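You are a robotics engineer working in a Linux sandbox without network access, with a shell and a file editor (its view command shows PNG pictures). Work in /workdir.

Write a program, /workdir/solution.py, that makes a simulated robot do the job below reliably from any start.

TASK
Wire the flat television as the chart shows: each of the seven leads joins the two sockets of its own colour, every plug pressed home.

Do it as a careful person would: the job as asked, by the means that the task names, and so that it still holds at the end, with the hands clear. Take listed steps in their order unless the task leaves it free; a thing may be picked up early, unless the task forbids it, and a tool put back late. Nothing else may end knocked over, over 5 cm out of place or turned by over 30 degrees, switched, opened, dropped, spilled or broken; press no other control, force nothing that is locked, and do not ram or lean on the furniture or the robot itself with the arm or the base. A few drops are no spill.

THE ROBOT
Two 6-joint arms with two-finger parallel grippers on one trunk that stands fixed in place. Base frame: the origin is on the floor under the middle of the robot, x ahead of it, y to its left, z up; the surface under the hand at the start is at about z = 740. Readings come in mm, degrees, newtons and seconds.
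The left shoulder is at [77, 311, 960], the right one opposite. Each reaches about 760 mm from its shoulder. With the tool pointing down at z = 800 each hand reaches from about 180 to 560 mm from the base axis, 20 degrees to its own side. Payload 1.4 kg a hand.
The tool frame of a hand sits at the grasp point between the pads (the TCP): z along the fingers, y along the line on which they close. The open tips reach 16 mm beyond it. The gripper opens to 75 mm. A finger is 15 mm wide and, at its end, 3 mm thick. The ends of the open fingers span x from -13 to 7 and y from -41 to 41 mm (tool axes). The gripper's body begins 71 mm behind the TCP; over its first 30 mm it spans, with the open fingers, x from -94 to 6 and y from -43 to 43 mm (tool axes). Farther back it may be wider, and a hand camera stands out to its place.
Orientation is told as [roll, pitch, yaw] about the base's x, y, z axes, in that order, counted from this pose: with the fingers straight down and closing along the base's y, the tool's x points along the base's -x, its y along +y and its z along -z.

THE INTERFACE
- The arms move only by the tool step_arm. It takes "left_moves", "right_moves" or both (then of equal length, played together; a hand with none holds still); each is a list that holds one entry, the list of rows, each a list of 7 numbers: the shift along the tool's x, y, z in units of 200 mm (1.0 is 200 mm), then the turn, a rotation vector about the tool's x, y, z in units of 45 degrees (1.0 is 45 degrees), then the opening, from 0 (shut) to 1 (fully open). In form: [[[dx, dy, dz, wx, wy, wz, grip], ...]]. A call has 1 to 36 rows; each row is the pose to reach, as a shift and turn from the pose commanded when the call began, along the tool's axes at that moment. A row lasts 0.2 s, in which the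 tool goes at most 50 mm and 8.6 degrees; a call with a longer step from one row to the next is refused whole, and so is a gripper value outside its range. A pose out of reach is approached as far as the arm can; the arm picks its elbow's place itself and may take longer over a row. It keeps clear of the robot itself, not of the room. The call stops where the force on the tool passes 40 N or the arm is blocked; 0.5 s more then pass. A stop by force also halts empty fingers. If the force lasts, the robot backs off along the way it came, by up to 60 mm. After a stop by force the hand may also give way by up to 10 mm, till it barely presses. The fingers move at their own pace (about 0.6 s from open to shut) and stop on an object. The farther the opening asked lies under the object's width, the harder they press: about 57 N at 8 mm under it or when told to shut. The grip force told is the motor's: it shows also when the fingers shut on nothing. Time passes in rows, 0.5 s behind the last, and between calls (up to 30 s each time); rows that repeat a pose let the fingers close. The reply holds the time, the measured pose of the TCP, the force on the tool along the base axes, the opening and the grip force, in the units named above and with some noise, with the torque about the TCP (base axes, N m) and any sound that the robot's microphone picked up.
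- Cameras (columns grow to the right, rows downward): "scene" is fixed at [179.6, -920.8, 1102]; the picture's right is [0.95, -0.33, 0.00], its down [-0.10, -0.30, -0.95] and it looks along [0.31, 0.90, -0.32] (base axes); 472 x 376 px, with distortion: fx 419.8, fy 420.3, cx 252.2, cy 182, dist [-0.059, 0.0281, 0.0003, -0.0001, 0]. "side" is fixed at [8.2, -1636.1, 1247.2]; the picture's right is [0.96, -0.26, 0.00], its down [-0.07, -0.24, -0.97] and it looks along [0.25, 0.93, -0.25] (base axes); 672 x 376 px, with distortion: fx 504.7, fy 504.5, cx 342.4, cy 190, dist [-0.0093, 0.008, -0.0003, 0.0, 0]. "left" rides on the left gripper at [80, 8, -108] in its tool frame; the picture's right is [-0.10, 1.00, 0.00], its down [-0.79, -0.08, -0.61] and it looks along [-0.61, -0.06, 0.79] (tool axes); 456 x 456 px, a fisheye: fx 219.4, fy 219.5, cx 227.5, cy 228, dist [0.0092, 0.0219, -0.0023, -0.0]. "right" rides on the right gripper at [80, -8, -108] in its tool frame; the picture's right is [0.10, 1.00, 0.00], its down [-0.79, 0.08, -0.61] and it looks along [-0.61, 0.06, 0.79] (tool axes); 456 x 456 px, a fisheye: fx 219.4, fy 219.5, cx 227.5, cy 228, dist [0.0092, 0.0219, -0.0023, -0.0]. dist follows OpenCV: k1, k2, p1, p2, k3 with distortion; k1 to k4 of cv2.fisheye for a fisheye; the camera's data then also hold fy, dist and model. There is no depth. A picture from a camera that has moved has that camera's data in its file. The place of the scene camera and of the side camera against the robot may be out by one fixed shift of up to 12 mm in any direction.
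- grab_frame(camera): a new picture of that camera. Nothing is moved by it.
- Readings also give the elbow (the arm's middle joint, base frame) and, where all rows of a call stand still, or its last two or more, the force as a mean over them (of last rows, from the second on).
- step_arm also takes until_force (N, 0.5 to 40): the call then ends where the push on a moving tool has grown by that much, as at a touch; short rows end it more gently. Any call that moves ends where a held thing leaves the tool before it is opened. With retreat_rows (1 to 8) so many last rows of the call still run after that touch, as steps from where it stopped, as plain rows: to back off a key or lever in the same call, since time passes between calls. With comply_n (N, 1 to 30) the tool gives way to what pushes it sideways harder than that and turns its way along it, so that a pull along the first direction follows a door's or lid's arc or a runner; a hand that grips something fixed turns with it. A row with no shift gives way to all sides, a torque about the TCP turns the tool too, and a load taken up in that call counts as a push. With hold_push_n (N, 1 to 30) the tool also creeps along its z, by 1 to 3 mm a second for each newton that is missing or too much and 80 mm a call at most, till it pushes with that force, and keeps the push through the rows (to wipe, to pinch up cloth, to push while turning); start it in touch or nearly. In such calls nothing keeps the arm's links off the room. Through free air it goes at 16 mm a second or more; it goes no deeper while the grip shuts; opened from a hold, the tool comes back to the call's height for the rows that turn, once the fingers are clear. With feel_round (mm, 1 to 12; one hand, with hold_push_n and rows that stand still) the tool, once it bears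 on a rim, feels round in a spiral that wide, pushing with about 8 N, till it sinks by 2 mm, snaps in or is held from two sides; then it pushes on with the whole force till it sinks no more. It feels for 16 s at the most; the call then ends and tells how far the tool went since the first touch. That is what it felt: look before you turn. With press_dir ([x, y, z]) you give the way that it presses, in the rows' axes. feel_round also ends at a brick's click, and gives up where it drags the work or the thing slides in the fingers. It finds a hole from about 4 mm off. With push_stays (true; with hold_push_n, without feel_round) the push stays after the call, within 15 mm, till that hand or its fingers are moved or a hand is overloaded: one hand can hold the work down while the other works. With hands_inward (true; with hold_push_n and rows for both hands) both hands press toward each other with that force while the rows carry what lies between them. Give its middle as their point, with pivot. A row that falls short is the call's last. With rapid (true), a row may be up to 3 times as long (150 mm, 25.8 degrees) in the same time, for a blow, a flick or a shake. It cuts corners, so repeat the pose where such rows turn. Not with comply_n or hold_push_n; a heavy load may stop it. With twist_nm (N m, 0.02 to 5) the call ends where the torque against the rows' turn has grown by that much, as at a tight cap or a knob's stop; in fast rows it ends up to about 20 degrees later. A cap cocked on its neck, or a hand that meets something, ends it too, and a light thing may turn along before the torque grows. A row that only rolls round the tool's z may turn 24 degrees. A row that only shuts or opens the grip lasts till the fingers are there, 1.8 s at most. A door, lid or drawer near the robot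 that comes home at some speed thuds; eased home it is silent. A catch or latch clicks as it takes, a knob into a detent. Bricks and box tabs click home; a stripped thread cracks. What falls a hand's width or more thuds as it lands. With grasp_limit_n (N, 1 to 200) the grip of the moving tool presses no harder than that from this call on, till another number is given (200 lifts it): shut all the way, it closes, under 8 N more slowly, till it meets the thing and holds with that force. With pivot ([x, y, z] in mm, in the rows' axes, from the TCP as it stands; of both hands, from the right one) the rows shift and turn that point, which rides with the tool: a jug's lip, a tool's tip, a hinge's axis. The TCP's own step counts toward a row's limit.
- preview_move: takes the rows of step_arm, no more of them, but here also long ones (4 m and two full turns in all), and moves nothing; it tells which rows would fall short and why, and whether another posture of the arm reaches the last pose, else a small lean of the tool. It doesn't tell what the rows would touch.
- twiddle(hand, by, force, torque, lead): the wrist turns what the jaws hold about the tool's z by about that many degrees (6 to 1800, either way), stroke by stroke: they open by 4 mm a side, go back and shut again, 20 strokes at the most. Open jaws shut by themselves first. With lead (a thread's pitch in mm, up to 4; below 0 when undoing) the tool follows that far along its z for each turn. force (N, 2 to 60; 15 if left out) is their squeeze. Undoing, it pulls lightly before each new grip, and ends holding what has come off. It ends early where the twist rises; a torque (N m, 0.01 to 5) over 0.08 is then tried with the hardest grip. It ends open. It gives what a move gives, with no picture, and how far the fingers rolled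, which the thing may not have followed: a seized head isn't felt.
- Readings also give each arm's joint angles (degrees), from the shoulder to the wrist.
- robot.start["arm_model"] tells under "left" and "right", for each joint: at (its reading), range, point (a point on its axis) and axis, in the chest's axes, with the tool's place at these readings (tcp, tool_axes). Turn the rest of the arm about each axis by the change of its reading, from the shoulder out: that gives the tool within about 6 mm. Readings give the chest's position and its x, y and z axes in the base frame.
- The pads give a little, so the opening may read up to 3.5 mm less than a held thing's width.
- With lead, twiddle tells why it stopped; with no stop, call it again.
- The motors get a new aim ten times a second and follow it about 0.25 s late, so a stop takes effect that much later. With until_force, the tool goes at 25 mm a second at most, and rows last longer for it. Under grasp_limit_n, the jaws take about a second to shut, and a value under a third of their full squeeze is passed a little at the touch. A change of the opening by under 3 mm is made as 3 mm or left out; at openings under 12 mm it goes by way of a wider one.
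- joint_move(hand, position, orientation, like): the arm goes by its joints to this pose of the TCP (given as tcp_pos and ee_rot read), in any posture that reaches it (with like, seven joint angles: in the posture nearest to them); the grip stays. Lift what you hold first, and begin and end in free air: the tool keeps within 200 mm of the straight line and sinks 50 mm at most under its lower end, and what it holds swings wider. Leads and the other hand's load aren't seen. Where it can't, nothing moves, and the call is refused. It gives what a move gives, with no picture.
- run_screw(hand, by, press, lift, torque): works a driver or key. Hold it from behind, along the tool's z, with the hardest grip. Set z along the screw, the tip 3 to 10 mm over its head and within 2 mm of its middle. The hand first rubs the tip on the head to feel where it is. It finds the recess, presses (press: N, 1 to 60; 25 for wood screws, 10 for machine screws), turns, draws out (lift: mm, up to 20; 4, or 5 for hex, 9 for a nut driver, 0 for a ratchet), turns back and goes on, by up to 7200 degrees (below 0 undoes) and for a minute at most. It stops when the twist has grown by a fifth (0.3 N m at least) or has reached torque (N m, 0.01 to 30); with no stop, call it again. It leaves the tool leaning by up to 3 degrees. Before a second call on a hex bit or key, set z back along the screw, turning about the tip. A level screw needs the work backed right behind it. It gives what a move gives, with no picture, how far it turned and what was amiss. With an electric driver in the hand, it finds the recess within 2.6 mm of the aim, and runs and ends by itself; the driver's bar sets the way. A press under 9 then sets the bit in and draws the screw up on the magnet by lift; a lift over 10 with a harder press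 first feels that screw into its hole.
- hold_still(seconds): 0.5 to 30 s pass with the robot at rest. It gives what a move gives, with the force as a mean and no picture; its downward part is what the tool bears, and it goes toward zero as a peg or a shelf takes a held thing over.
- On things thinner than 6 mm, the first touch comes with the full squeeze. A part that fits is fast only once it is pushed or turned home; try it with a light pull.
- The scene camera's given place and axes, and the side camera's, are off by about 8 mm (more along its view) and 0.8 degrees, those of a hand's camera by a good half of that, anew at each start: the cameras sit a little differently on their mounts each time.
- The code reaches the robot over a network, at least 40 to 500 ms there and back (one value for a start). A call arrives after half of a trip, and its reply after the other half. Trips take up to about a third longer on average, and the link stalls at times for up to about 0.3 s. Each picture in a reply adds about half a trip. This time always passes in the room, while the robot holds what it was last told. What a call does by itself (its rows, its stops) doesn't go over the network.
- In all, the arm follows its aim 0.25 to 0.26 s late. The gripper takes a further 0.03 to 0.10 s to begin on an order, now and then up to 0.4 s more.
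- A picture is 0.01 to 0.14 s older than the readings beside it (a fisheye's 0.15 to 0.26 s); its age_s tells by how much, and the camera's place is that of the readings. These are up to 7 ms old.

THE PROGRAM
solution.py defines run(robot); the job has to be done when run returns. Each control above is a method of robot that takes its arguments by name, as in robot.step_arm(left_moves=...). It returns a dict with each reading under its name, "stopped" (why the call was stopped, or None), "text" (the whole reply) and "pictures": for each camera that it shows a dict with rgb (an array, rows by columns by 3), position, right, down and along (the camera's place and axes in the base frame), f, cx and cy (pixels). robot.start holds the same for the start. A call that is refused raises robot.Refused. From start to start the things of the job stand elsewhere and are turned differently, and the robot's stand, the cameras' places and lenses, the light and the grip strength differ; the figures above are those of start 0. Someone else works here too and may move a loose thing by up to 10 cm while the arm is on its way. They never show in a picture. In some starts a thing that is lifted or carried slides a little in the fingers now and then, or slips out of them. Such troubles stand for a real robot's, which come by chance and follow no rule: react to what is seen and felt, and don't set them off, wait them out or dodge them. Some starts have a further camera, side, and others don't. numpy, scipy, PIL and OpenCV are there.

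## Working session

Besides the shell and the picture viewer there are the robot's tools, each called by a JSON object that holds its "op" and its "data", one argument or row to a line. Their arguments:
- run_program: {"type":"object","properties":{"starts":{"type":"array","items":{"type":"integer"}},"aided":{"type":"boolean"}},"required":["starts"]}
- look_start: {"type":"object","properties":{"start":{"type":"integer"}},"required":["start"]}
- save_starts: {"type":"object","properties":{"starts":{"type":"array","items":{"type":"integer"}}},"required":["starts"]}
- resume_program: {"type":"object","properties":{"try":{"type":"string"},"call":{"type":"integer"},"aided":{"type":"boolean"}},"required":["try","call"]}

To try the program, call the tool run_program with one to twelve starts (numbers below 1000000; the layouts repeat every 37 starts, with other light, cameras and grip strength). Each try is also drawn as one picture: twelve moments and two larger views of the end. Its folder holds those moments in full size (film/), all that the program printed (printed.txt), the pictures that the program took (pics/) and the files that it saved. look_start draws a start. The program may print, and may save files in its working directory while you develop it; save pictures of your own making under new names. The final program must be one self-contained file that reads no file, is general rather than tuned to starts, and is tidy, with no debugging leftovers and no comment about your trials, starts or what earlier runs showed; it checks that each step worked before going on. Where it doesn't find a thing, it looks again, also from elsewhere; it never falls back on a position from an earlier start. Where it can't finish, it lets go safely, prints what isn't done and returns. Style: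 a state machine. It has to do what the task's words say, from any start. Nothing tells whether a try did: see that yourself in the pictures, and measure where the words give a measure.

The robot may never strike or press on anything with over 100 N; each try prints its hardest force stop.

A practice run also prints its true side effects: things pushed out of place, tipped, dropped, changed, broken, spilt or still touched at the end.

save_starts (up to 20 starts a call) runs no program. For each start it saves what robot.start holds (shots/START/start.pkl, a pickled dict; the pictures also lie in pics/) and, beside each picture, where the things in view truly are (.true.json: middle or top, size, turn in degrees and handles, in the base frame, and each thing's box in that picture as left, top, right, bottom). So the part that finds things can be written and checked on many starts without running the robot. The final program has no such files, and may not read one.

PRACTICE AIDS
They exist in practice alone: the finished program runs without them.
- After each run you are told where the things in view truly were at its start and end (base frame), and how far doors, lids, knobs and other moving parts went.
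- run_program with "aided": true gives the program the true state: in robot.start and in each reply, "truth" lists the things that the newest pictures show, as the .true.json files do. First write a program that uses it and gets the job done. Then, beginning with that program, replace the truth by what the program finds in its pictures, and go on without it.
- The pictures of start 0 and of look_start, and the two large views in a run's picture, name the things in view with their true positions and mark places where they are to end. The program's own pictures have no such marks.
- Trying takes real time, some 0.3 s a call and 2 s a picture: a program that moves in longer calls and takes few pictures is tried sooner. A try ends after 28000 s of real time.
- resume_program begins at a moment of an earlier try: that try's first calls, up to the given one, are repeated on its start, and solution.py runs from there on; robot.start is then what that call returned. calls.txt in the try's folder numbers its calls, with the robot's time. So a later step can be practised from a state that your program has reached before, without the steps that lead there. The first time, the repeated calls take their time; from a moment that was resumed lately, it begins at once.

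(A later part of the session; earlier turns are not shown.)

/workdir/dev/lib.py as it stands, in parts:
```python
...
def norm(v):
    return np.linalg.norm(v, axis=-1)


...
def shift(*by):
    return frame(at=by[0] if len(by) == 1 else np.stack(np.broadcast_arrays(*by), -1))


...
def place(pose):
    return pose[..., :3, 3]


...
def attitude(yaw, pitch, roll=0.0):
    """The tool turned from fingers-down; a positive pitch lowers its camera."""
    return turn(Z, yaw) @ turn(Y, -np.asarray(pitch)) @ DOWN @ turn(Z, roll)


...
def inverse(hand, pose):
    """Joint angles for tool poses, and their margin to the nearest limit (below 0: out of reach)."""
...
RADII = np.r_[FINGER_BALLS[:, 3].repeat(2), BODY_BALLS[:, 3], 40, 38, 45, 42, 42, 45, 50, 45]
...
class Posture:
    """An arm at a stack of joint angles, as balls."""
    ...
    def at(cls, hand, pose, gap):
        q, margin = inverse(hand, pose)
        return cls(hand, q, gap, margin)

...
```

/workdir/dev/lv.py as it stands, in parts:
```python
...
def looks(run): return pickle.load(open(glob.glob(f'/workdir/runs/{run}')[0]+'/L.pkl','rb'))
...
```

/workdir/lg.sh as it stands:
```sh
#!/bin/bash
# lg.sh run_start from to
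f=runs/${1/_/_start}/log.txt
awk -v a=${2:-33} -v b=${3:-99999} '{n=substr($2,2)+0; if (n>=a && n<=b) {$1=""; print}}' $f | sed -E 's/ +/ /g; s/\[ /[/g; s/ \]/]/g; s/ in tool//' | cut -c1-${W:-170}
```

{"op": "run_program", "data": {
  "starts": [2,6,17,9],
  "aided": true
}}

```text
start 2: the program ran to its end; ended at 741 s after 443 calls; force stops 0; side effects: flat red b is still touched; flat red lead is still touched; picture: runs/022_start2/film.png
truly, at the start (base frame, mm): brown lead middle [291.0, -249.0, 744.0]; brown plug middle [195.0, -192.0, 748.0], turned -123.0 degrees; brown plug middle [387.0, -302.0, 748.0], turned -120.0 degrees; orange lead middle [419.0, 484.0, 744.0]; orange plug middle [304.0, 448.0, 748.0], turned -72.0 degrees; orange plug middle [534.0, 521.0, 748.0], turned -73.0 degrees; red lead middle [423.0, -359.0, 744.0]; red plug middle [299.0, -326.0, 748.0], turned -105.0 degrees; red plug middle [546.0, -392.0, 748.0], turned -105.0 degrees; blue lead middle [393.0, 283.0, 744.0]; blue plug middle [271.0, 285.0, 748.0], turned -91.0 degrees; blue plug middle [514.0, 280.0, 748.0], turned -91.0 degrees; yellow lead middle [327.0, 366.0, 744.0]; yellow plug middle [200.0, 376.0, 748.0], turned -94.0 degrees; yellow plug middle [455.0, 357.0, 748.0], turned -94.0 degrees; white lead middle [367.0, -230.0, 744.0]
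truly, at the end (base frame, mm): brown lead middle [291.0, -249.0, 744.0]; brown plug middle [195.0, -192.0, 748.0], turned -123.0 degrees; brown plug middle [387.0, -302.0, 748.0], turned -120.0 degrees; orange lead middle [419.0, 484.0, 744.0]; orange plug middle [304.0, 448.0, 748.0], turned -72.0 degrees; orange plug middle [534.0, 521.0, 748.0], turned -73.0 degrees; red lead middle [537.0, -25.0, 893.0]; red plug middle [530.0, -60.0, 860.0], turned -19.0 degrees; red plug middle [521.0, 15.0, 804.0], turned 3.0 degrees; blue lead middle [393.0, 283.0, 744.0]; blue plug middle [271.0, 285.0, 748.0], turned -91.0 degrees; blue plug middle [514.0, 280.0, 748.0], turned -91.0 degrees; yellow lead middle [327.0, 366.0, 744.0]; yellow plug middle [200.0, 376.0, 748.0], turned -94.0 degrees; yellow plug middle [455.0, 357.0, 748.0], turned -94.0 degrees; white lead middle [367.0, -230.0, 744.0]
the plug is not where it should be
the plug is not where it should be
seated 0 cpu 89

start 6: the program ran to its end; ended at 160 s after 67 calls; force stops 0; side effects: none; picture: runs/022_start6/film.png
truly, at the start (base frame, mm): brown lead middle [479.0, -205.0, 745.0]; brown plug middle [389.0, -269.0, 748.0], turned -52.0 degrees; brown plug middle [572.0, -145.0, 748.0], turned -60.0 degrees; orange lead middle [313.0, 423.0, 745.0]; orange plug middle [201.0, 378.0, 748.0], turned -68.0 degrees; orange plug middle [425.0, 468.0, 748.0], turned -68.0 degrees; red lead middle [418.0, -351.0, 744.0]; red plug middle [300.0, -302.0, 748.0], turned -112.0 degrees; red plug middle [536.0, -399.0, 748.0], turned -112.0 degrees; blue lead middle [352.0, 309.0, 744.0]; blue plug middle [231.0, 300.0, 748.0], turned -86.0 degrees; blue plug middle [474.0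, 318.0, 748.0], turned -86.0 degrees; yellow lead middle [424.0, 355.0, 744.0]; yellow plug middle [298.0, 335.0, 748.0], turned -81.0 degrees; yellow plug middle [551.0, 376.0, 748.0], turned -81.0 degrees; white lead middle [345.0, -244.0, 743.0]
truly, at the end (base frame, mm): brown lead middle [479.0, -205.0, 745.0]; brown plug middle [389.0, -269.0, 748.0], turned -52.0 degrees; brown plug middle [572.0, -145.0, 748.0], turned -60.0 degrees; orange lead middle [313.0, 423.0, 745.0]; orange plug middle [201.0, 378.0, 748.0], turned -68.0 degrees; orange plug middle [425.0, 468.0, 748.0], turned -68.0 degrees; red lead middle [418.0, -351.0, 744.0]; red plug middle [300.0, -302.0, 748.0], turned -112.0 degrees; red plug middle [536.0, -399.0, 748.0], turned -112.0 degrees; blue lead middle [345.0, 197.0, 770.0]; blue plug middle [315.0, 260.0, 749.0], turned -119.0 degrees; blue plug middle [456.0, 186.0, 771.0], turned -167.0 degrees; yellow lead middle [424.0, 355.0, 744.0]; yellow plug middle [298.0, 335.0, 748.0], turned -81.0 degrees; yellow plug middle [551.0, 376.0, 748.0], turned -81.0 degrees; white lead middle [345.0, -244.0, 743.0]
a move was stopped (stopped in row 12 (left hand): the held thing left the tool; the commanded pose is now the measured one)
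the plug is not where it should be
the plug is not where it should be
the plug is not where it should be
the plug is not where it should be
Traceback (most recent call last):
  File "solution.py", line 1664, in devrun
    try: main(J[0])
         ~~~~^^^^^^
  File "solution.py", line 1706, in main
    j.travel({hand: j.tool_for(b, 35 * Z, 9, 5), OTHER[hand]: j.plan_escort(b)}); j.sight(b)
                    ~~~~~~~~~~^^^^^^^^^^^^^^^^^
  File "solution.py", line 1514, in tool_for
    return berth.plug(self.seen_tv, tip, lean, side) @ inv(self.holds[berth.hand].plug)
                                                           ~~~~~~~~~~^^^^^^^^^^^^
KeyError: 'right'
seated 0 cpu 46

start 17: the program ran to its end; ended at 676 s after 435 calls; force stops 0; side effects: flat orange a is still touched; flat orange lead is still touched; picture: runs/022_start17/film.png
truly, at the start (base frame, mm): brown lead middle [413.0, -343.0, 744.0]; brown plug middle [306.0, -314.0, 748.0], turned -106.0 degrees; brown plug middle [520.0, -370.0, 748.0], turned -102.0 degrees; orange lead middle [425.0, 330.0, 744.0]; orange plug middle [305.0, 344.0, 748.0], turned -97.0 degrees; orange plug middle [544.0, 315.0, 748.0], turned -97.0 degrees; red lead middle [519.0, -385.0, 744.0]; red plug middle [396.0, -350.0, 748.0], turned -109.0 degrees; red plug middle [644.0, -411.0, 748.0], turned -101.0 degrees; blue lead middle [525.0, 237.0, 744.0]; blue plug middle [404.0, 246.0, 748.0], turned -98.0 degrees; blue plug middle [647.0, 239.0, 748.0], turned -88.0 degrees; yellow lead middle [543.0, 250.0, 745.0]; yellow plug middle [424.0, 295.0, 748.0], turned -107.0 degrees; yellow plug middle [658.0, 193.0, 748.0], turned -120.0 degrees; white lead middle [512.0, -309.0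, 744.0]
truly, at the end (base frame, mm): brown lead middle [413.0, -343.0, 744.0]; brown plug middle [306.0, -314.0, 748.0], turned -106.0 degrees; brown plug middle [520.0, -370.0, 748.0], turned -102.0 degrees; orange lead middle [436.0, -75.0, 880.0]; orange plug middle [410.0, -32.0, 809.0], turned -3.0 degrees; orange plug middle [427.0, -134.0, 845.0], turned 98.0 degrees; red lead middle [519.0, -385.0, 744.0]; red plug middle [396.0, -350.0, 748.0], turned -109.0 degrees; red plug middle [644.0, -411.0, 748.0], turned -101.0 degrees; blue lead middle [525.0, 237.0, 744.0]; blue plug middle [404.0, 246.0, 748.0], turned -98.0 degrees; blue plug middle [647.0, 239.0, 748.0], turned -88.0 degrees; yellow lead middle [543.0, 250.0, 745.0]; yellow plug middle [424.0, 295.0, 748.0], turned -107.0 degrees; yellow plug middle [658.0, 193.0, 748.0], turned -120.0 degrees; white lead middle [512.0, -309.0, 744.0]
seated 0 cpu 86

start 9: the program ran to its end; ended at 238 s after 128 calls; force stops 0; side effects: flat yellow lead is still touched; picture: runs/022_start9/film.png
truly, at the start (base frame, mm): brown lead middle [619.0, -281.0, 744.0]; brown plug middle [526.0, -340.0, 748.0], turned -57.0 degrees; brown plug middle [712.0, -221.0, 748.0], turned -57.0 degrees; orange lead middle [450.0, 478.0, 744.0]; orange plug middle [329.0, 491.0, 748.0], turned -96.0 degrees; orange plug middle [570.0, 465.0, 748.0], turned -96.0 degrees; red lead middle [499.0, -369.0, 744.0]; red plug middle [372.0, -355.0, 748.0], turned -96.0 degrees; red plug middle [627.0, -383.0, 748.0], turned -96.0 degrees; blue lead middle [453.0, 329.0, 744.0]; blue plug middle [332.0, 345.0, 748.0], turned -98.0 degrees; blue plug middle [573.0, 311.0, 748.0], turned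 -98.0 degrees; yellow lead middle [464.0, 374.0, 744.0]; yellow plug middle [337.0, 389.0, 748.0], turned -97.0 degrees; yellow plug middle [592.0, 359.0, 748.0], turned -97.0 degrees; white lead middle [518.0, -242.0, 744.0]
truly, at the end (base frame, mm): brown lead middle [619.0, -281.0, 744.0]; brown plug middle [526.0, -340.0, 748.0], turned -57.0 degrees; brown plug middle [712.0, -221.0, 748.0], turned -57.0 degrees; orange lead middle [450.0, 478.0, 744.0]; orange plug middle [329.0, 491.0, 748.0], turned -96.0 degrees; orange plug middle [570.0, 465.0, 748.0], turned -96.0 degrees; red lead middle [499.0, -369.0, 744.0]; red plug middle [372.0, -355.0, 748.0], turned -96.0 degrees; red plug middle [627.0, -383.0, 748.0], turned -96.0 degrees; blue lead middle [453.0, 329.0, 744.0]; blue plug middle [332.0, 345.0, 748.0], turned -98.0 degrees; blue plug middle [573.0, 311.0, 748.0], turned -98.0 degrees; yellow lead middle [384.0, 37.0, 982.0]; yellow plug middle [325.0, 65.0, 989.0], turned -88.0 degrees; yellow plug middle [413.0, 37.0, 871.0], turned -146.0 degrees; white lead middle [518.0, -242.0, 744.0]
the plug gives way to the fingers
the plug gives way to the fingers
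the plug gives way to the fingers
the plug gives way to the fingers
the plug gives way to the fingers
Traceback (most recent call last):
  File "solution.py", line 1664, in devrun
    try: main(J[0])
         ~~~~^^^^^^
  File "solution.py", line 1706, in main
    j.travel({hand: j.tool_for(b, 35 * Z, 9, 5), OTHER[hand]: j.plan_escort(b)}); j.sight(b)
                    ~~~~~~~~~~^^^^^^^^^^^^^^^^^
  File "solution.py", line 1514, in tool_for
    return berth.plug(self.seen_tv, tip, lean, side) @ inv(self.holds[berth.hand].plug)
                                                           ~~~~~~~~~~^^^^^^^^^^^^
KeyError: 'right'
seated 0 cpu 62
```

```bash
cd /workdir; cat runs/022_start2/trials.txt; echo; cat runs/022_start17/trials.txt; ./lg.sh 022_6 33 48; ./lg.sh 022_9 40 72;  ./lg.sh 022_2 40 62
```

```text
ora1 -90 L9 S5 F5 A2.5 | -5.2 -0.6 3.5 | -2.8/-1.7/ 0 -2.7/-1.7/ 0 -2.9/-1.7/ 0 -2.9/-1.8/ 0 -2.0/-2.1/ 0 -1.9/-1.9/ 0  0.3/-1.8/-1  0.2/-1.8/-1 | x -5.3 
whi0 -90 L14 S5 F8 A2.5 | -4.3 -0.2 2.0 | -2.4/-2.4/ 0 -2.7/-2.3/ 0 -3.1/-2.2/ 0 -2.9/-2.1/ 0 -2.8/-2.5/ 0 -2.8/-2.4/ 0 -2.7/-2.5/ 0 -2.7/-2.7/ 0 | x -5.4 
bro1 -90 L14 S0 F5 A2.5 | -1.7 3.1 2.8 |  0.9/-0.2/ 0  0.9/-0.2/ 0  0.9/-0.2/ 0  1.1/-0.2/ 0  1.2/-0.1/ 0  1.2/-0.0/ 0  1.3/ 0.3/ 0 -0.8/ 0.2/ 0 | x 0.5 
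blu0 -90 L9 S5 F8 A2.5 | -1.4 4.6 8.2 |  1.5/-0.9/ 0  1.4/-0.9/ 0  1.5/-0.8/ 0  1.5/-0.9/ 0  1.5/-0.8/ 0  1.5/-0.8/ 0  1.4/-0.8/ 0  1.4/-0.8/ 0 | x -3.3 
gre1 -90 L14 S5 F5 A2.5 | -0.4 4.1 5.2 |  2.7/-0.2/ 0  2.6/-0.2/ 0  2.7/-0.0/ 0  2.6/ 0.0/ 0  2.6/-0.1/ 0  2.5/ 0.1/ 0  2.7/ 0.3/ 0  2.5/ 0.4/ 0 | x -0.8 
bro0 -90 L14 S0 F8 A2.5 | -3.2 -0.9 2.7 | -1.0/-2.5/-1 -1.0/-2.4/-1 -1.0/-2.4/-1 -1.0/-2.4/-1 -0.8/-2.6/-1 -1.0/-2.6/-1 -0.9/-2.6/-1 -0.5/-2.4/-2 | x -1.8 
red0 -90 L9 S5 F5 A2.5 | -3.7 0.7 3.4 | -0.8/-1.4/-1 -0.8/-1.6/-1 -0.8/-1.5/-1 -0.8/-1.6/-1 -0.9/-1.6/-1 -1.0/-1.6/-1  0.4/-1.4/-1  0.1/-1.3/-1 | x -3.1 
gre0 -90 L14 S5 F8 A2.5 | -3.6 0.6 3.0 | -1.7/-3.0/-1 -1.7/-2.9/-1 -1.7/-3.0/-1 -1.8/-3.0/-1 -1.7/-3.1/-1 -1.5/-3.0/-1 -0.6/-2.8/-1 -0.8/-2.5/-1 | x -2.6 
whi1 -90 L14 S0 F5 A2.5 | -2.1 2.6 5.9 | -0.3/-2.6/-1 -0.3/-2.6/-1 -0.3/-2.6/-1 -0.2/-2.6/-1 -0.1/-2.2/-1 -0.1/-2.2/-2 -0.0/-2.5/-2 -0.2/-2.6/-2 | x -1.3 
ora0 -90 L9 S5 F8 A2.5 | -3.9 0.8 1.2 |  0.2/-1.5/-1  0.4/-1.7/-1  0.2/-1.6/-1  0.3/-2.0/-1  0.3/-2.3/-1  0.3/-1.8/-1  0.2/-2.2/-1  0.1/-2.1/-1 | x -4.5 
yel0 -90 L14 S5 F5 A2.5 | 1.2 3.7 8.7 |  1.3/-0.3/ 0  1.5/-0.3/ 0  1.6/-0.6/ 0  1.6/-0.6/ 0  2.1/ 0.1/ 0  2.1/ 0.2/ 0  2.5/ 0.7/ 0  2.2/ 2.1/ 0 | x 4.7 
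blu1 -90 L14 S0 F8 A2.5 | -3.9 0.2 3.7 | -0.8/-2.8/-1 -0.8/-2.7/-1 -0.9/-2.8/-1 -1.0/-2.8/-1 -1.0/-2.9/-1 -0.8/-2.9/-1 -0.9/-2.9/-1 -0.9/-2.8/-1 | x -4.1 

whi1 0 L9 S5 F5 A2.5 | -2.8 -0.4 4.6 | -0.9/-1.6/ 0 -0.9/-1.6/ 0 -0.9/-1.7/ 0 -0.8/-1.7/ 0 -0.9/-1.8/ 0 -1.1/-1.8/ 0 -0.8/-1.7/ 0 -0.8/-1.8/ 0 | x -3.2 
ora1 0 L14 S5 F8 A2.5 | -3.3 -2.2 3.2 | -1.8/-2.4/ 0 -1.8/-2.6/ 0 -1.8/-2.6/ 0 -2.0/-2.7/ 0 -1.9/-2.6/ 0 -1.9/-2.8/ 0 -1.9/-2.9/ 0 -1.9/-3.0/ 0 | x -4.7 
blu1 0 L14 S0 F5 A2.5 | -0.8 0.0 -1.3 |  0.0/-1.8/-1 -0.7/-1.8/-1 -0.6/-1.6/-1 -0.9/-1.3/-1 -0.6/-0.7/-2 -0.6/-0.7/-2 -0.5/-0.7/-2 -0.5/-0.8/-2 | x 2.6 
gre1 0 L9 S5 F8 A2.5 | -3.6 -0.5 1.5 | -0.5/-1.8/ 0 -0.4/-1.8/ 0 -0.5/-1.8/ 0 -0.6/-1.9/ 0 -0.5/-2.0/ 0 -0.6/-2.0/ 0 -0.5/-2.0/ 0 -0.4/-2.0/ 0 | x -4.5 
bro1 0 L14 S5 F5 A2.5 | 0.7 -3.3 -0.3 | -3.3/ 0.0/-1 -3.2/ 0.0/-1 -3.3/ 0.0/-1 -3.3/ 0.0/-1 -3.3/-0.1/-1 -3.3/ 0.2/-1 -3.2/ 0.4/-1 -3.2/ 0.8/-1 | x 1.6 
red1 0 L14 S0 F8 A2.5 | -2.1 -4.4 24.9 | -4.4/24.0/25 -4.5/24.0/25 -4.5/24.1/25 -4.5/24.1/25 -4.6/24.2/25 -4.7/24.2/25 -4.7/24.2/25 -4.7/24.3/25 | x -1.6 
yel1 0 L9 S5 F5 A2.5 | -1.3 -2.2 9.8 | -1.2/-1.5/ 0 -1.3/-1.6/ 0 -1.3/-1.4/ 0 -1.2/-1.5/ 0 -1.2/-1.4/ 0 -1.1/-1.3/ 0 -0.8/-0.8/-1 -1.0/-0.2/-1 | x 3.2 
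blu0 0 L14 S5 F8 A2.5 | -0.6 -5.2 5.4 | -2.3/-1.7/ 0 -2.3/-1.8/ 0 -2.4/-1.8/ 0 -2.3/-1.8/ 0 -2.3/-1.9/ 0 -2.4/-1.9/ 0 -0.5/-1.4/-1 -0.5/-1.3/-1 | x -0.2 
red0 0 L14 S0 F5 A2.5 | -2.6 -0.0 5.0 |  1.9/-3.5/ 0  1.8/-3.5/ 0  1.7/-3.5/ 0  1.7/-3.6/ 0  1.7/-3.6/ 0  1.6/-3.6/ 0  1.6/-3.5/ 0 -0.0/-2.9/ 0 | x -4.1 
bro0 0 L9 S5 F8 A2.5 | -3.1 -0.7 4.4 | -1.0/-1.6/ 0 -1.1/-1.5/ 0 -1.0/-1.7/ 0 -1.1/-1.7/ 0 -1.1/-1.8/ 0 -1.1/-1.9/ 0 -1.1/-2.0/ 0 -1.2/-1.9/ 0 | x -4.9 
ora0 0 L14 S5 F5 A2.5 | -5.1 0.0 4.1 |  0.0/-2.6/ 0  0.0/-2.7/ 0 -0.1/-2.7/ 0 -0.2/-2.8/ 0 -0.2/-2.7/ 0 -0.3/-2.9/ 0 -0.3/-3.2/ 0 -1.3/-2.7/ 0 | x -4.8 
whi1 0 L14 S0 F8 A2.5 | -3.2 0.5 0.9 |  0.3/-2.7/ 0  0.2/-2.6/ 0  0.2/-2.7/ 0  0.2/-2.8/ 0  0.1/-2.8/ 0  0.3/-2.8/ 0  0.3/-2.7/ 0  0.4/-2.8/ 0 | x -4.5 
 #34 lead blue 0.98 [481.2 317.6 744.] [245. 299.4 744.]
 #37 lead blue 0.99 [258.9 301.4 744.] [349. 314.1 744.]
 #39 push [-0. -0. -4.] F [-0.1 -0.1 2.3] fk
 #40 grip left 0 gap 1.7 z [306.6 307. 758.2]
 #43 plug l 0.52 [32.8 -0.8 69.7] 80 -85 d [-0.9 53.3 4.7 5.5 2.4 4.7] err [3. -0.4 6.]
 #43 TAKE_HANGING blue
 #43 opt 6 0.05 [-2. -5.8 -1. 7.7 20.5 32.1] 0.3
 #44 TEXT step_arm ['heard: thud, thud', 'stopped in row 12 (left hand): the held thing left the tool; the commanded pose is now the measured one']
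 #44 SETBACK a move was stopped (stopped in row 12 (left hand): the held thing left the tool; the commanded pose is now the measured one)
 #44 TAKE_HANGING blue
 #44 opt 6 0.05 [-0.4 1.5 -2.9 13.4 21.2 29.] 0.3
 #47 plug r 0.57 [17.3 -40.3 144.5] 44 89 d [-46.6 33.2 50.4 -5.8 -9.8 1.2] err [-53.9 -164.9 64.9]
 #40 grip left 0 gap 1.8 z [383. 394.2 756.8]
 #43 plug l 0.84 [55.6 3.5 46.9] 53 76 d [3.6 31.1 0.2 -23.3 6.7 -14.8] err [-11.1 10.5 -5.5]
 #43 TAKE_HANGING yellow
 #43 opt 6 0.07 [-0.9 5.9 8.5 0.5 12.3 -31.9] 0.3
 #46 plug r 0.76 [16.4 8.2 111.] 48 34 d [8.4 -1.8 30.6 2.5 1.4 35.2] err [-3.7 18.1 -6.7]
 #48 plug r 0.83 [11.1 4.9 57.5] 49 35 d [-1.6 -0.4 -3.8 0.4 1.4 -0.3] err [-5.2 16.7 -2.9]
 #50 plug r 0.56 [0.6 -6.4 44.1] 54 12 d [-0.3 6.3 -1.5 -1.7 -2.9 -0.5] err [-2.3 9.6 -0.7]
 #52 plug r 0.65 [1.1 1.5 31.2] 50 16 d [0.9 -2.1 0.5 0.3 0.6 -0.] err [-3.2 11. -1.2]
 #54 plug r 0.74 [-12.8 6.1 29.2] 49 13 d [17.9 -11.6 -1.5 -0.4 1.7 -2.9] err [-3.1 11.6 -0.4]
 #55 TEXT step_arm ['right hand out of reach, approached as far as the arm can: row 3 (row 3: the arm would meet the other arm; short by 11.0 mm and 1.0 degrees)']
 #56 plug r 0.59 [-9.8 3.4 32.5] 51 10 d [5.9 -2.9 -4.4 1.3 -2.5 -1.2] err [-7.3 10.6 0.3]
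 #57 TEXT step_arm ['right hand out of reach, approached as far as the arm can: row 1 (row 1: the arm would meet the other arm; short by 10.0 mm and 1.0 degrees)']
 #58 plug r 0.61 [-15.2 2.9 37.9] 49 10 d [7.2 -0.7 -0.6 -0.7 1.5 0.2] err [-4. 13.4 -0.2]
 #59 TEXT step_arm ['right hand out of reach, approached as far as the arm can: row 1 (row 1: the arm would meet the other arm; short by 12.0 mm and 1.0 degrees)']
 #60 plug r 0.69 [-15. 2.9 37.8] 48 9 d [0. -0.1 -0.1 0.1 1.1 -0.7] err [-4. 12.6 -0.1]
 #60 SETBACK the plug gives way to the fingers
 #60 TAKE_HANGING yellow
 #60 opt 6 0.07 [-1.7 -8.7 7.8 -3.8 12.2 -31.4] 0.4
 #63 plug r 0.71 [41.1 0.8 99.8] 49 32 d [7. 3.7 21.2 3. 3.4 31.7] err [0.1 15. -4.9]
 #65 plug r 0.83 [22.3 7.1 54.1] 50 35 d [-5.9 -0.6 -2.3 -1. -1.4 2.4] err [-4.7 14.2 -2.8]
 #67 plug r 0.84 [9.6 -8.5 43.5] 52 14 d [1.7 5.2 -0.8 -0.8 -0.3 0.9] err [-0.5 9.7 -1.3]
 #69 plug r 0.82 [6.2 1.8 28.4] 49 14 d [-0.2 -1.7 -0.5 0.4 1.7 -2.2] err [-3.1 9.3 -0.7]
 #71 plug r 0.72 [-5.5 6.1 26.] 51 12 d [12.6 -8.5 0.2 -0.6 -1.3 -1.9] err [-3.1 9.5 -0.1]
 #40 grip right 0 gap 2.1 z [344.9 -342.1 757.3]
 #43 plug r 0.96 [48.4 4. 26.9] 67 68 d [4. 9.9 2. -9.7 7.5 -22.6] err [-1.1 -6.6 -3.3]
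 #43 TAKE_HANGING red
 #43 opt 6 0.04 [2.2 0.8 26.4 -3.4 10.3 74.1] 0.3
 #46 plug l 0.92 [-2.8 -0.9 106.5] 50 73 d [4.2 17.8 11.9 0.1 -1.1 -17.3] err [1.3 -13.3 -3.4]
 #48 plug l 0.90 [-4.1 2.7 59.1] 52 71 d [-0. -2.1 -1.9 1.5 0.2 -0.7] err [0.8 -12.8 -0.4]
 #50 plug l 0.86 [3.4 -0.4 45.7] 52 67 d [-0.6 -1.7 -0.1 1. 0.3 1.] err [0.1 -12. -0.2]
 #52 plug l 0.97 [-6.5 -0.2 35.9] 50 64 d [-4.7 9.2 -2.8 -0.6 -0.3 -2.] err [0.5 -12.9 0.1]
 #54 plug l 0.94 [-23.9 -8.6 35.8] 48 66 d [-22.4 26.7 -10.7 -2.6 -1.3 1.7] err [-0.4 -12.7 1.]
 #55 TEXT step_arm ['left hand out of reach, approached as far as the arm can: row 5 (row 5: the arm would meet the other arm; short by 6.0 mm and 1.0 degrees)']
 #56 plug l 0.14 [2.4 -5.5 27.2] 52 76 d [-5.8 -3.8 -0.1 1.7 8.1 12.5] err [-5.8 18.1 -22.6]
 #56 SETBACK the plug is not where it should be
 #56 TAKE_HANGING red
 #56 opt 6 0.04 [-5.7 3.1 28.5 -4.3 10.3 75.5] 0.4
 #59 plug l 0.31 [-10.4 -18.7 71.2] 66 22 d [-10.8 11.8 -21.4 10.8 11.6 -69.] err [12.3 -19.3 19.8]
 #59 opt 6 0.09 [-23.6 12.5 -11.8 -13.5 16. 22.4] 1.0
 #62 plug l 0.77 [29.2 29.5 105.2] 52 -33 d [16.2 5.2 27.3 -6.3 -11.1 55.6] err [9.6 -5.7 -2.2]
```

```bash
cd /workdir && R=228 S=400 N=4 RAW=1 python dev/lv.py 022_9:43,48,52,54 022_2:43,48,52,54; ./lg.sh 022_2 40 400 | grep -E 'tip' | sed -n 28,46p | cut -c1-110;  grep -c 'out of reach' runs/022_start2/log.txt runs/022_start17/log.txt
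```

```text
 #153 tip [-2.7 2.8 3.2] h 2.1 rot [-0.1 14.4 0.9] true [-6.9 4.7 4.4] 1.0 9
 #155 tip [-2.1 2.9 3.2] h 2.4 rot [0. 13.3 0.8] true [-6.7 4.7 4.4] 1.0 8
 #157 tip [-2.2 2.3 3.6] h 2.7 rot [0. 14.5 0.9] true [-6.8 4.7 4.5] 1.0 9
 #159 tip [-1.7 3.1 2.8] h 2.2 rot [0. 13.1 1.1] true [-6. 4.7 3.7] 1.0 8
 #161 tip [-2.9 0.9 0.9] h -0.2 rot [-1.6 13.3 1.4] true [-7.7 4.2 2.2] 2.0 8
 #163 tip [-2. 0.9 0.5] h -0.2 rot [-1.9 13.2 2.4] true [-7.3 4.1 1.5] 3.0 8
 #165 tip [-2.3 0.9 0.7] h -0.2 rot [-1.7 13.4 2.7] true [-7.6 3.6 1.9] 3.0 8
 #167 tip [-1.7 1.1 0.4] h -0.2 rot [-1.7 14.2 2.9] true [-7.6 4.1 1.4] 3.0 9
 #169 tip [-1.3 1.2 0.5] h -0.1 rot [-2.1 14.8 3.1] true [-7.2 3.7 1.7] 3.0 9
 #171 tip [-1.1 1.2 0.4] h -0.0 rot [-2. 15.3 3.2] true [-7.6 4. 1.5] 3.0 10
 #173 tip [-0.6 1.3 0.5] h 0.3 rot [-1.9 15.4 3.2] true [-7.1 3.7 1.7] 4.0 10
 #175 tip [0.5 -0.8 -0.] h 0.2 rot [-2.4 15.3 2.9] true [-5.3 1.8 1.5] 3.0 10
 #179 tip [-0.2 -0.6 41.] h 40.9 rot [-4.4 8.5 -3.6] true [-6.2 1.2 39.8] 1.0 5
 #181 tip [-6.6 11. 15.6] h 13.8 rot [-4. 8.7 1.3] true [-13. 11.8 14.3] 5.0 5
 #183 tip [-5.4 4.6 3.5] h 1.9 rot [-4.1 9.5 2.1] true [-11.1 5.5 2.] 5.0 6
 #185 tip [-2.5 4.4 8.1] h 7.4 rot [-4.6 8.5 0.3] true [-8.7 5.5 7.] 3.0 6
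 #187 tip [-1.4 3.5 6.4] h 6.0 rot [-4.7 8.5 0.3] true [-6.9 4.5 4.9] 3.0 6
 #189 tip [-2.1 3.2 4.6] h 4.0 rot [-4.4 8.7 0.6] true [-7.8 4.4 2.9] 4.0 5
 #191 tip [-1.4 4.6 8.2] h 7.8 rot [-4.4 8.5 0.2] true [-7. 5.7 6.9] 3.0 5
runs/022_start2/log.txt:1
runs/022_start17/log.txt:17
```

View /workdir/v/a.png

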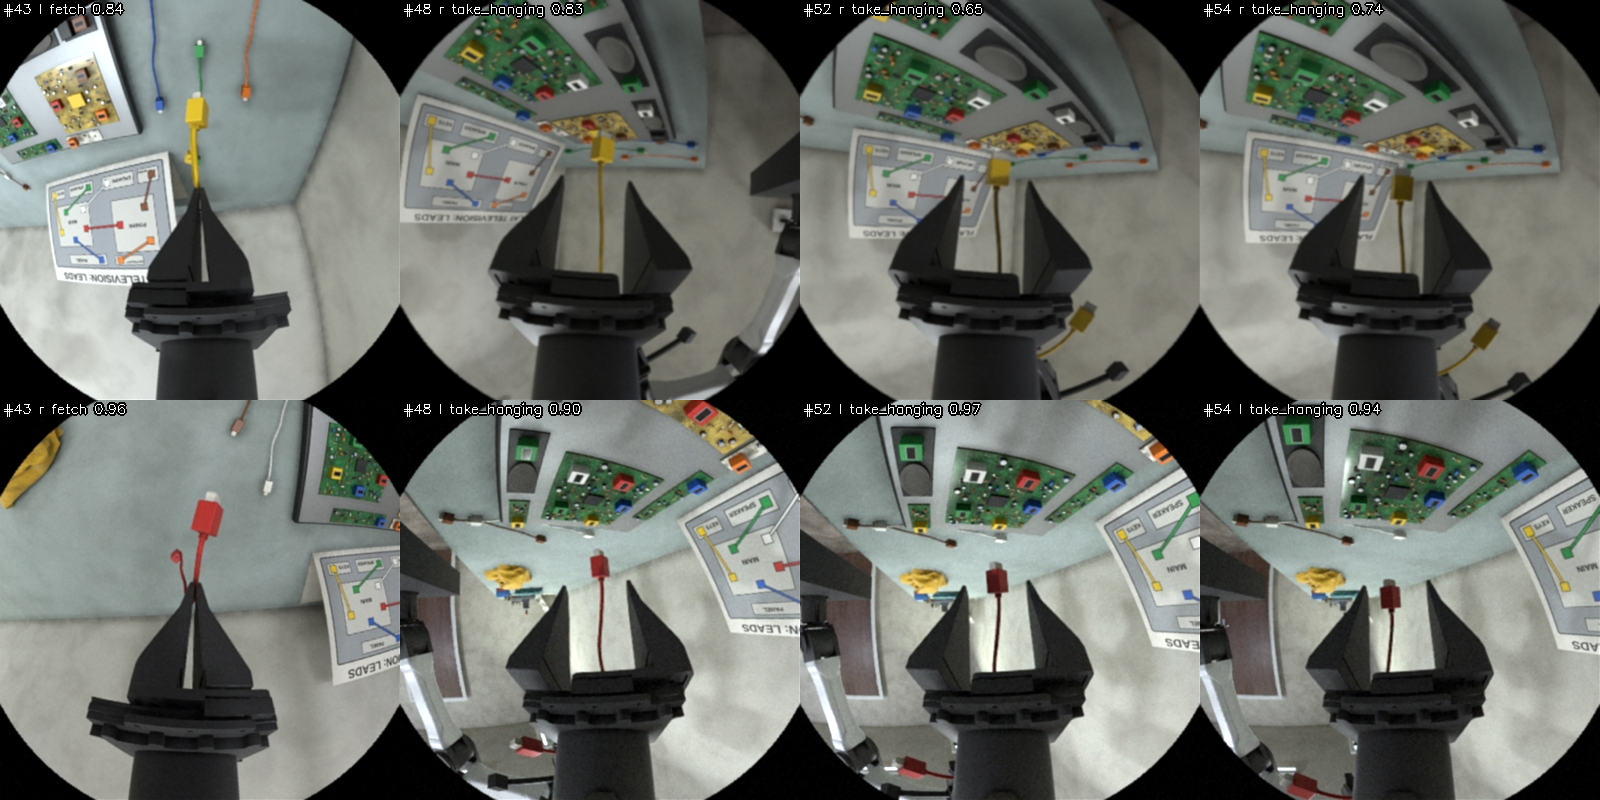

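```bash
cd /workdir && ls runs/022_start9/film; python - <<'E'
import cv2,glob,numpy as np
fs=sorted(glob.glob('/workdir/runs/022_start9/film/*.png')); print([cv2.imread(f).shape for f in fs][:14])
ims=[cv2.imread(f) for f in fs[5:11]]
cv2.imwrite('/workdir/v/a.png',np.vstack([np.hstack(ims[:3]),np.hstack(ims[3:])]))
E
```

```text
00_0s.png
01_15s.png
02_32s.png
03_50s.png
04_79s.png
05_99s.png
06_125s.png
07_140s.png
08_169s.png
09_189s.png
10_226s.png
11_238s.png
[(400, 640, 3), (400, 640, 3), (400, 640, 3), (400, 640, 3), (400, 640, 3), (400, 640, 3), (400, 640, 3), (400, 640, 3), (400, 640, 3), (400, 640, 3), (400, 640, 3), (400, 640, 3)]
```

View /workdir/v/a.png

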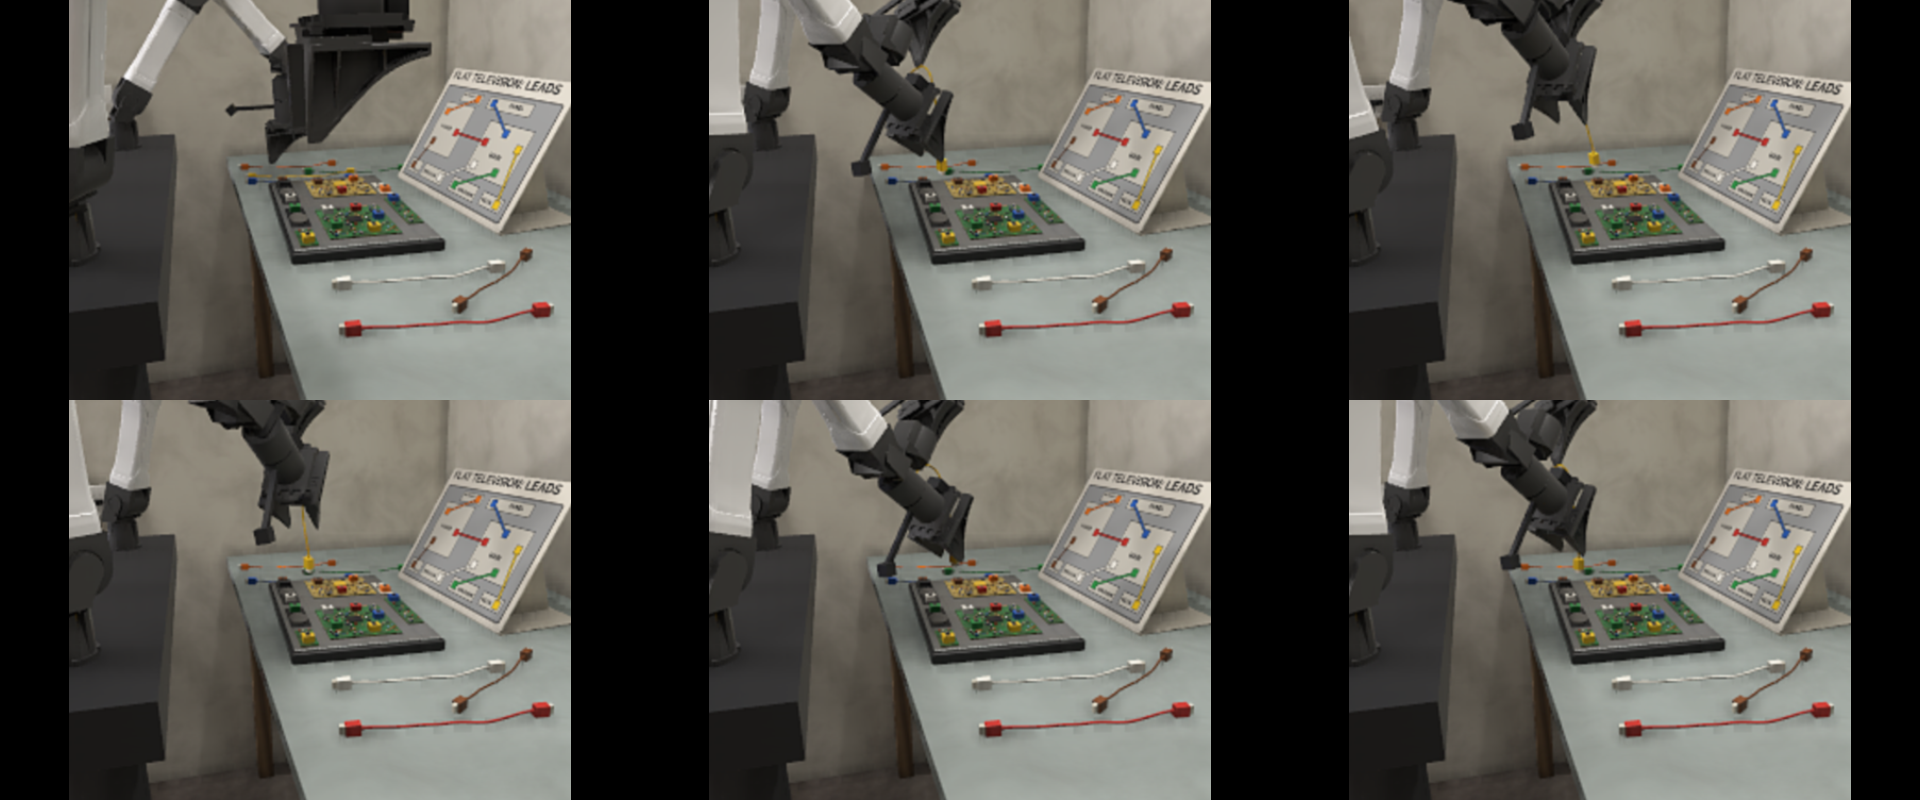

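```bash
cd /workdir && grep -B6 -m2 'out of reach' runs/022_start17/log.txt | cut -c1-200 | grep -v plug; cd dev; python - <<'E'
from lv import *
L=looks('022_start2')
for r in L:
    if 179<=r['n']<=193 or 147<=r['n']<=159:
        q,m=inverse(r['h'],r['tool']); print(r['n'],q.round(1),round(m),place(r['tool']).round(1), place(r['fits'][-1][1]).round(1))
E
grep -E '#17[5-9] |#14[3-7] ' ../runs/022_start2/log.txt | grep opt
```

```text
 285.1 #143   tip [-4.7 -1.9 -0.4] h -3.0 rot [-4.6 16.9 -0.5] true [ 5.  -8.1  4.7] -3.0 19
 287.2 #144   push [0. 0. 0.] F [-3.1  1.   1.9] fk 
 289.2 #145    opt 6 0.0 [551.4 -82.6 905.   79.1  60.6   1.5] 0.1
 292.0 #147   tip [-0.9 15.8 27.8] h 27.5 rot [-4.3 10.4  0.1] true [ 8.8 14.9 27.3] -1.0 12
 292.0 #148    TEXT step_arm ['left hand out of reach, approached as far as the arm can: row 4 (row 4: the arm would meet the other arm; short by 19.0 mm and 2.0 degrees)']
 294.1 #149   tip [-4.6  2.3 25.6] h 23.5 rot [ 0.4 13.2  2.7] true [ 4.1 -1.3 26.1] 1.0 15
 294.1 #150    TEXT step_arm ['left hand out of reach, approached as far as the arm can: row 1 (row 1: the arm would meet the other arm; short by 6.0 mm and 1.0 degrees)']
147 [  3.3  12.4 128.9  38.2  43.9 -82.9] 35 [327.3 194.7 843.4] [411.5  10.2 777.7]
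149 [  5.5  10.1 137.9  24.9  48.4 -78.6] 37 [317.6 196.6 817.5] [411.7   9.1 775.6]
151 [  5.7  11.7 137.3  23.6  49.  -79.4] 38 [323.5 196.9 812.4] [411.1   9.7 776. ]
153 [  5.5  12.9 135.7  26.   49.  -81.8] 36 [324.3 197.8 812. ] [410.9   9.6 777.4]
155 [  5.2  12.9 135.9  25.8  48.4 -82.3] 36 [324.3 197.5 811.8] [410.6   9.7 776. ]
157 [  5.8  12.5 136.   25.8  49.2 -81.6] 36 [323.8 197.3 812.3] [410.7   9.7 777.1]
159 [  5.3  13.  136.1  25.3  48.3 -82.1] 36 [324.5 196.9 811.1] [411.    9.4 775.7]
179 [ 34.1  50.9  68.1  31.8  50.7 -43.5] 49 [468.5 -75.3 851.1] [412.2   8.9 780.5]
181 [ 33.5  51.9  72.6  23.7  53.6 -39.5] 52 [479.4 -68.7 825.4] [412.5   9.2 780.6]
183 [ 33.9  52.9  73.1  23.2  53.3 -39.7] 51 [473.5 -70.1 813.7] [412.7   9.3 780.7]
185 [ 33.6  53.5  71.2  25.   51.5 -40.7] 50 [473.8 -72.5 818.1] [412.6   9.4 780.8]
187 [ 33.8  53.4  71.9  24.1  51.8 -40.2] 50 [472.8 -73.7 816.4] [412.5   9.3 780.8]
189 [ 33.8  53.3  72.4  23.6  52.  -40.3] 50 [472.5 -72.9 814.7] [412.9   9.6 780.7]
191 [ 33.8  53.2  71.8  24.1  51.9 -40.3] 50 [473.6 -73.8 818.3] [412.4   9.1 780.8]
193 [ 34.   54.   72.4  23.9  51.8 -40.2] 50 [468.3 -72.8 808.2] [409.9   8.6 779.5]
 297.5 #145    opt 6 0.0 [322.1 114.4 908.1  75.9  55.4  -1.2] 0.1
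 343.3 #177    opt 6 0.0 [ 460.1 -161.3  908.4   76.6   55.8   -0.1] 0.1
```

```bash
cd /workdir/dev; python - <<'E'
from lv import *
L=looks('022_start17')
R=Posture.at('right',shift(551.4,-82.6,905)@attitude(79.1,60.6,1.5),2)
for r in L:
    if r['n'] in (147,149,151,153):
        P=Posture.at('left',r['tool'],16); d=norm(P.balls[:,None]-R.balls[None])-RADII[:,None]-RADII[None]
        i,j=np.unravel_index(d.argmin(),d.shape); print(r['n'],d.min().round(),i,j,P.balls[i],R.balls[j],place(r['tool']))
E
grep -h 'out of reach' ../runs/0*/log.txt | sed -E 's/.*\((row [0-9]+: )?//; s/[0-9.]+/N/g' | sort | uniq -c; tail -3 ../runs/022_start17/calls.txt
```

```text
147 46.0 34 20 [ 514.02   -5.38 1033.68] [ 537.7   -95.82 1003.67] [544.15  19.23 835.38]
149 13.0 34 20 [ 520.82  -38.21 1028.77] [ 537.7   -95.82 1003.67] [541.85   5.5  832.88]
151 13.0 34 20 [ 520.82  -38.21 1028.67] [ 537.7   -95.82 1003.67] [541.85   5.5  832.78]
153 13.0 34 20 [ 521.53  -37.11 1026.67] [ 537.7   -95.82 1003.67] [542.52   5.97 830.63]
      2  N #N SETBACK the plug is out of reach
      1 N is at the shoulder); short by N mm and N degrees)', "right joints allow a turn about the tool's z of: [N, -N]"]
      1 N is at the shoulder); short by N mm and N degrees)', "right joints allow a turn about the tool's z of: [N, N]", 'head pan, tilt: [N, N]']
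     33 the arm would meet the other arm; short by N mm and N degrees)']
433 672.1 s grab_frame
434 673.9 s step_arm
435 675.9 s step_arm
```

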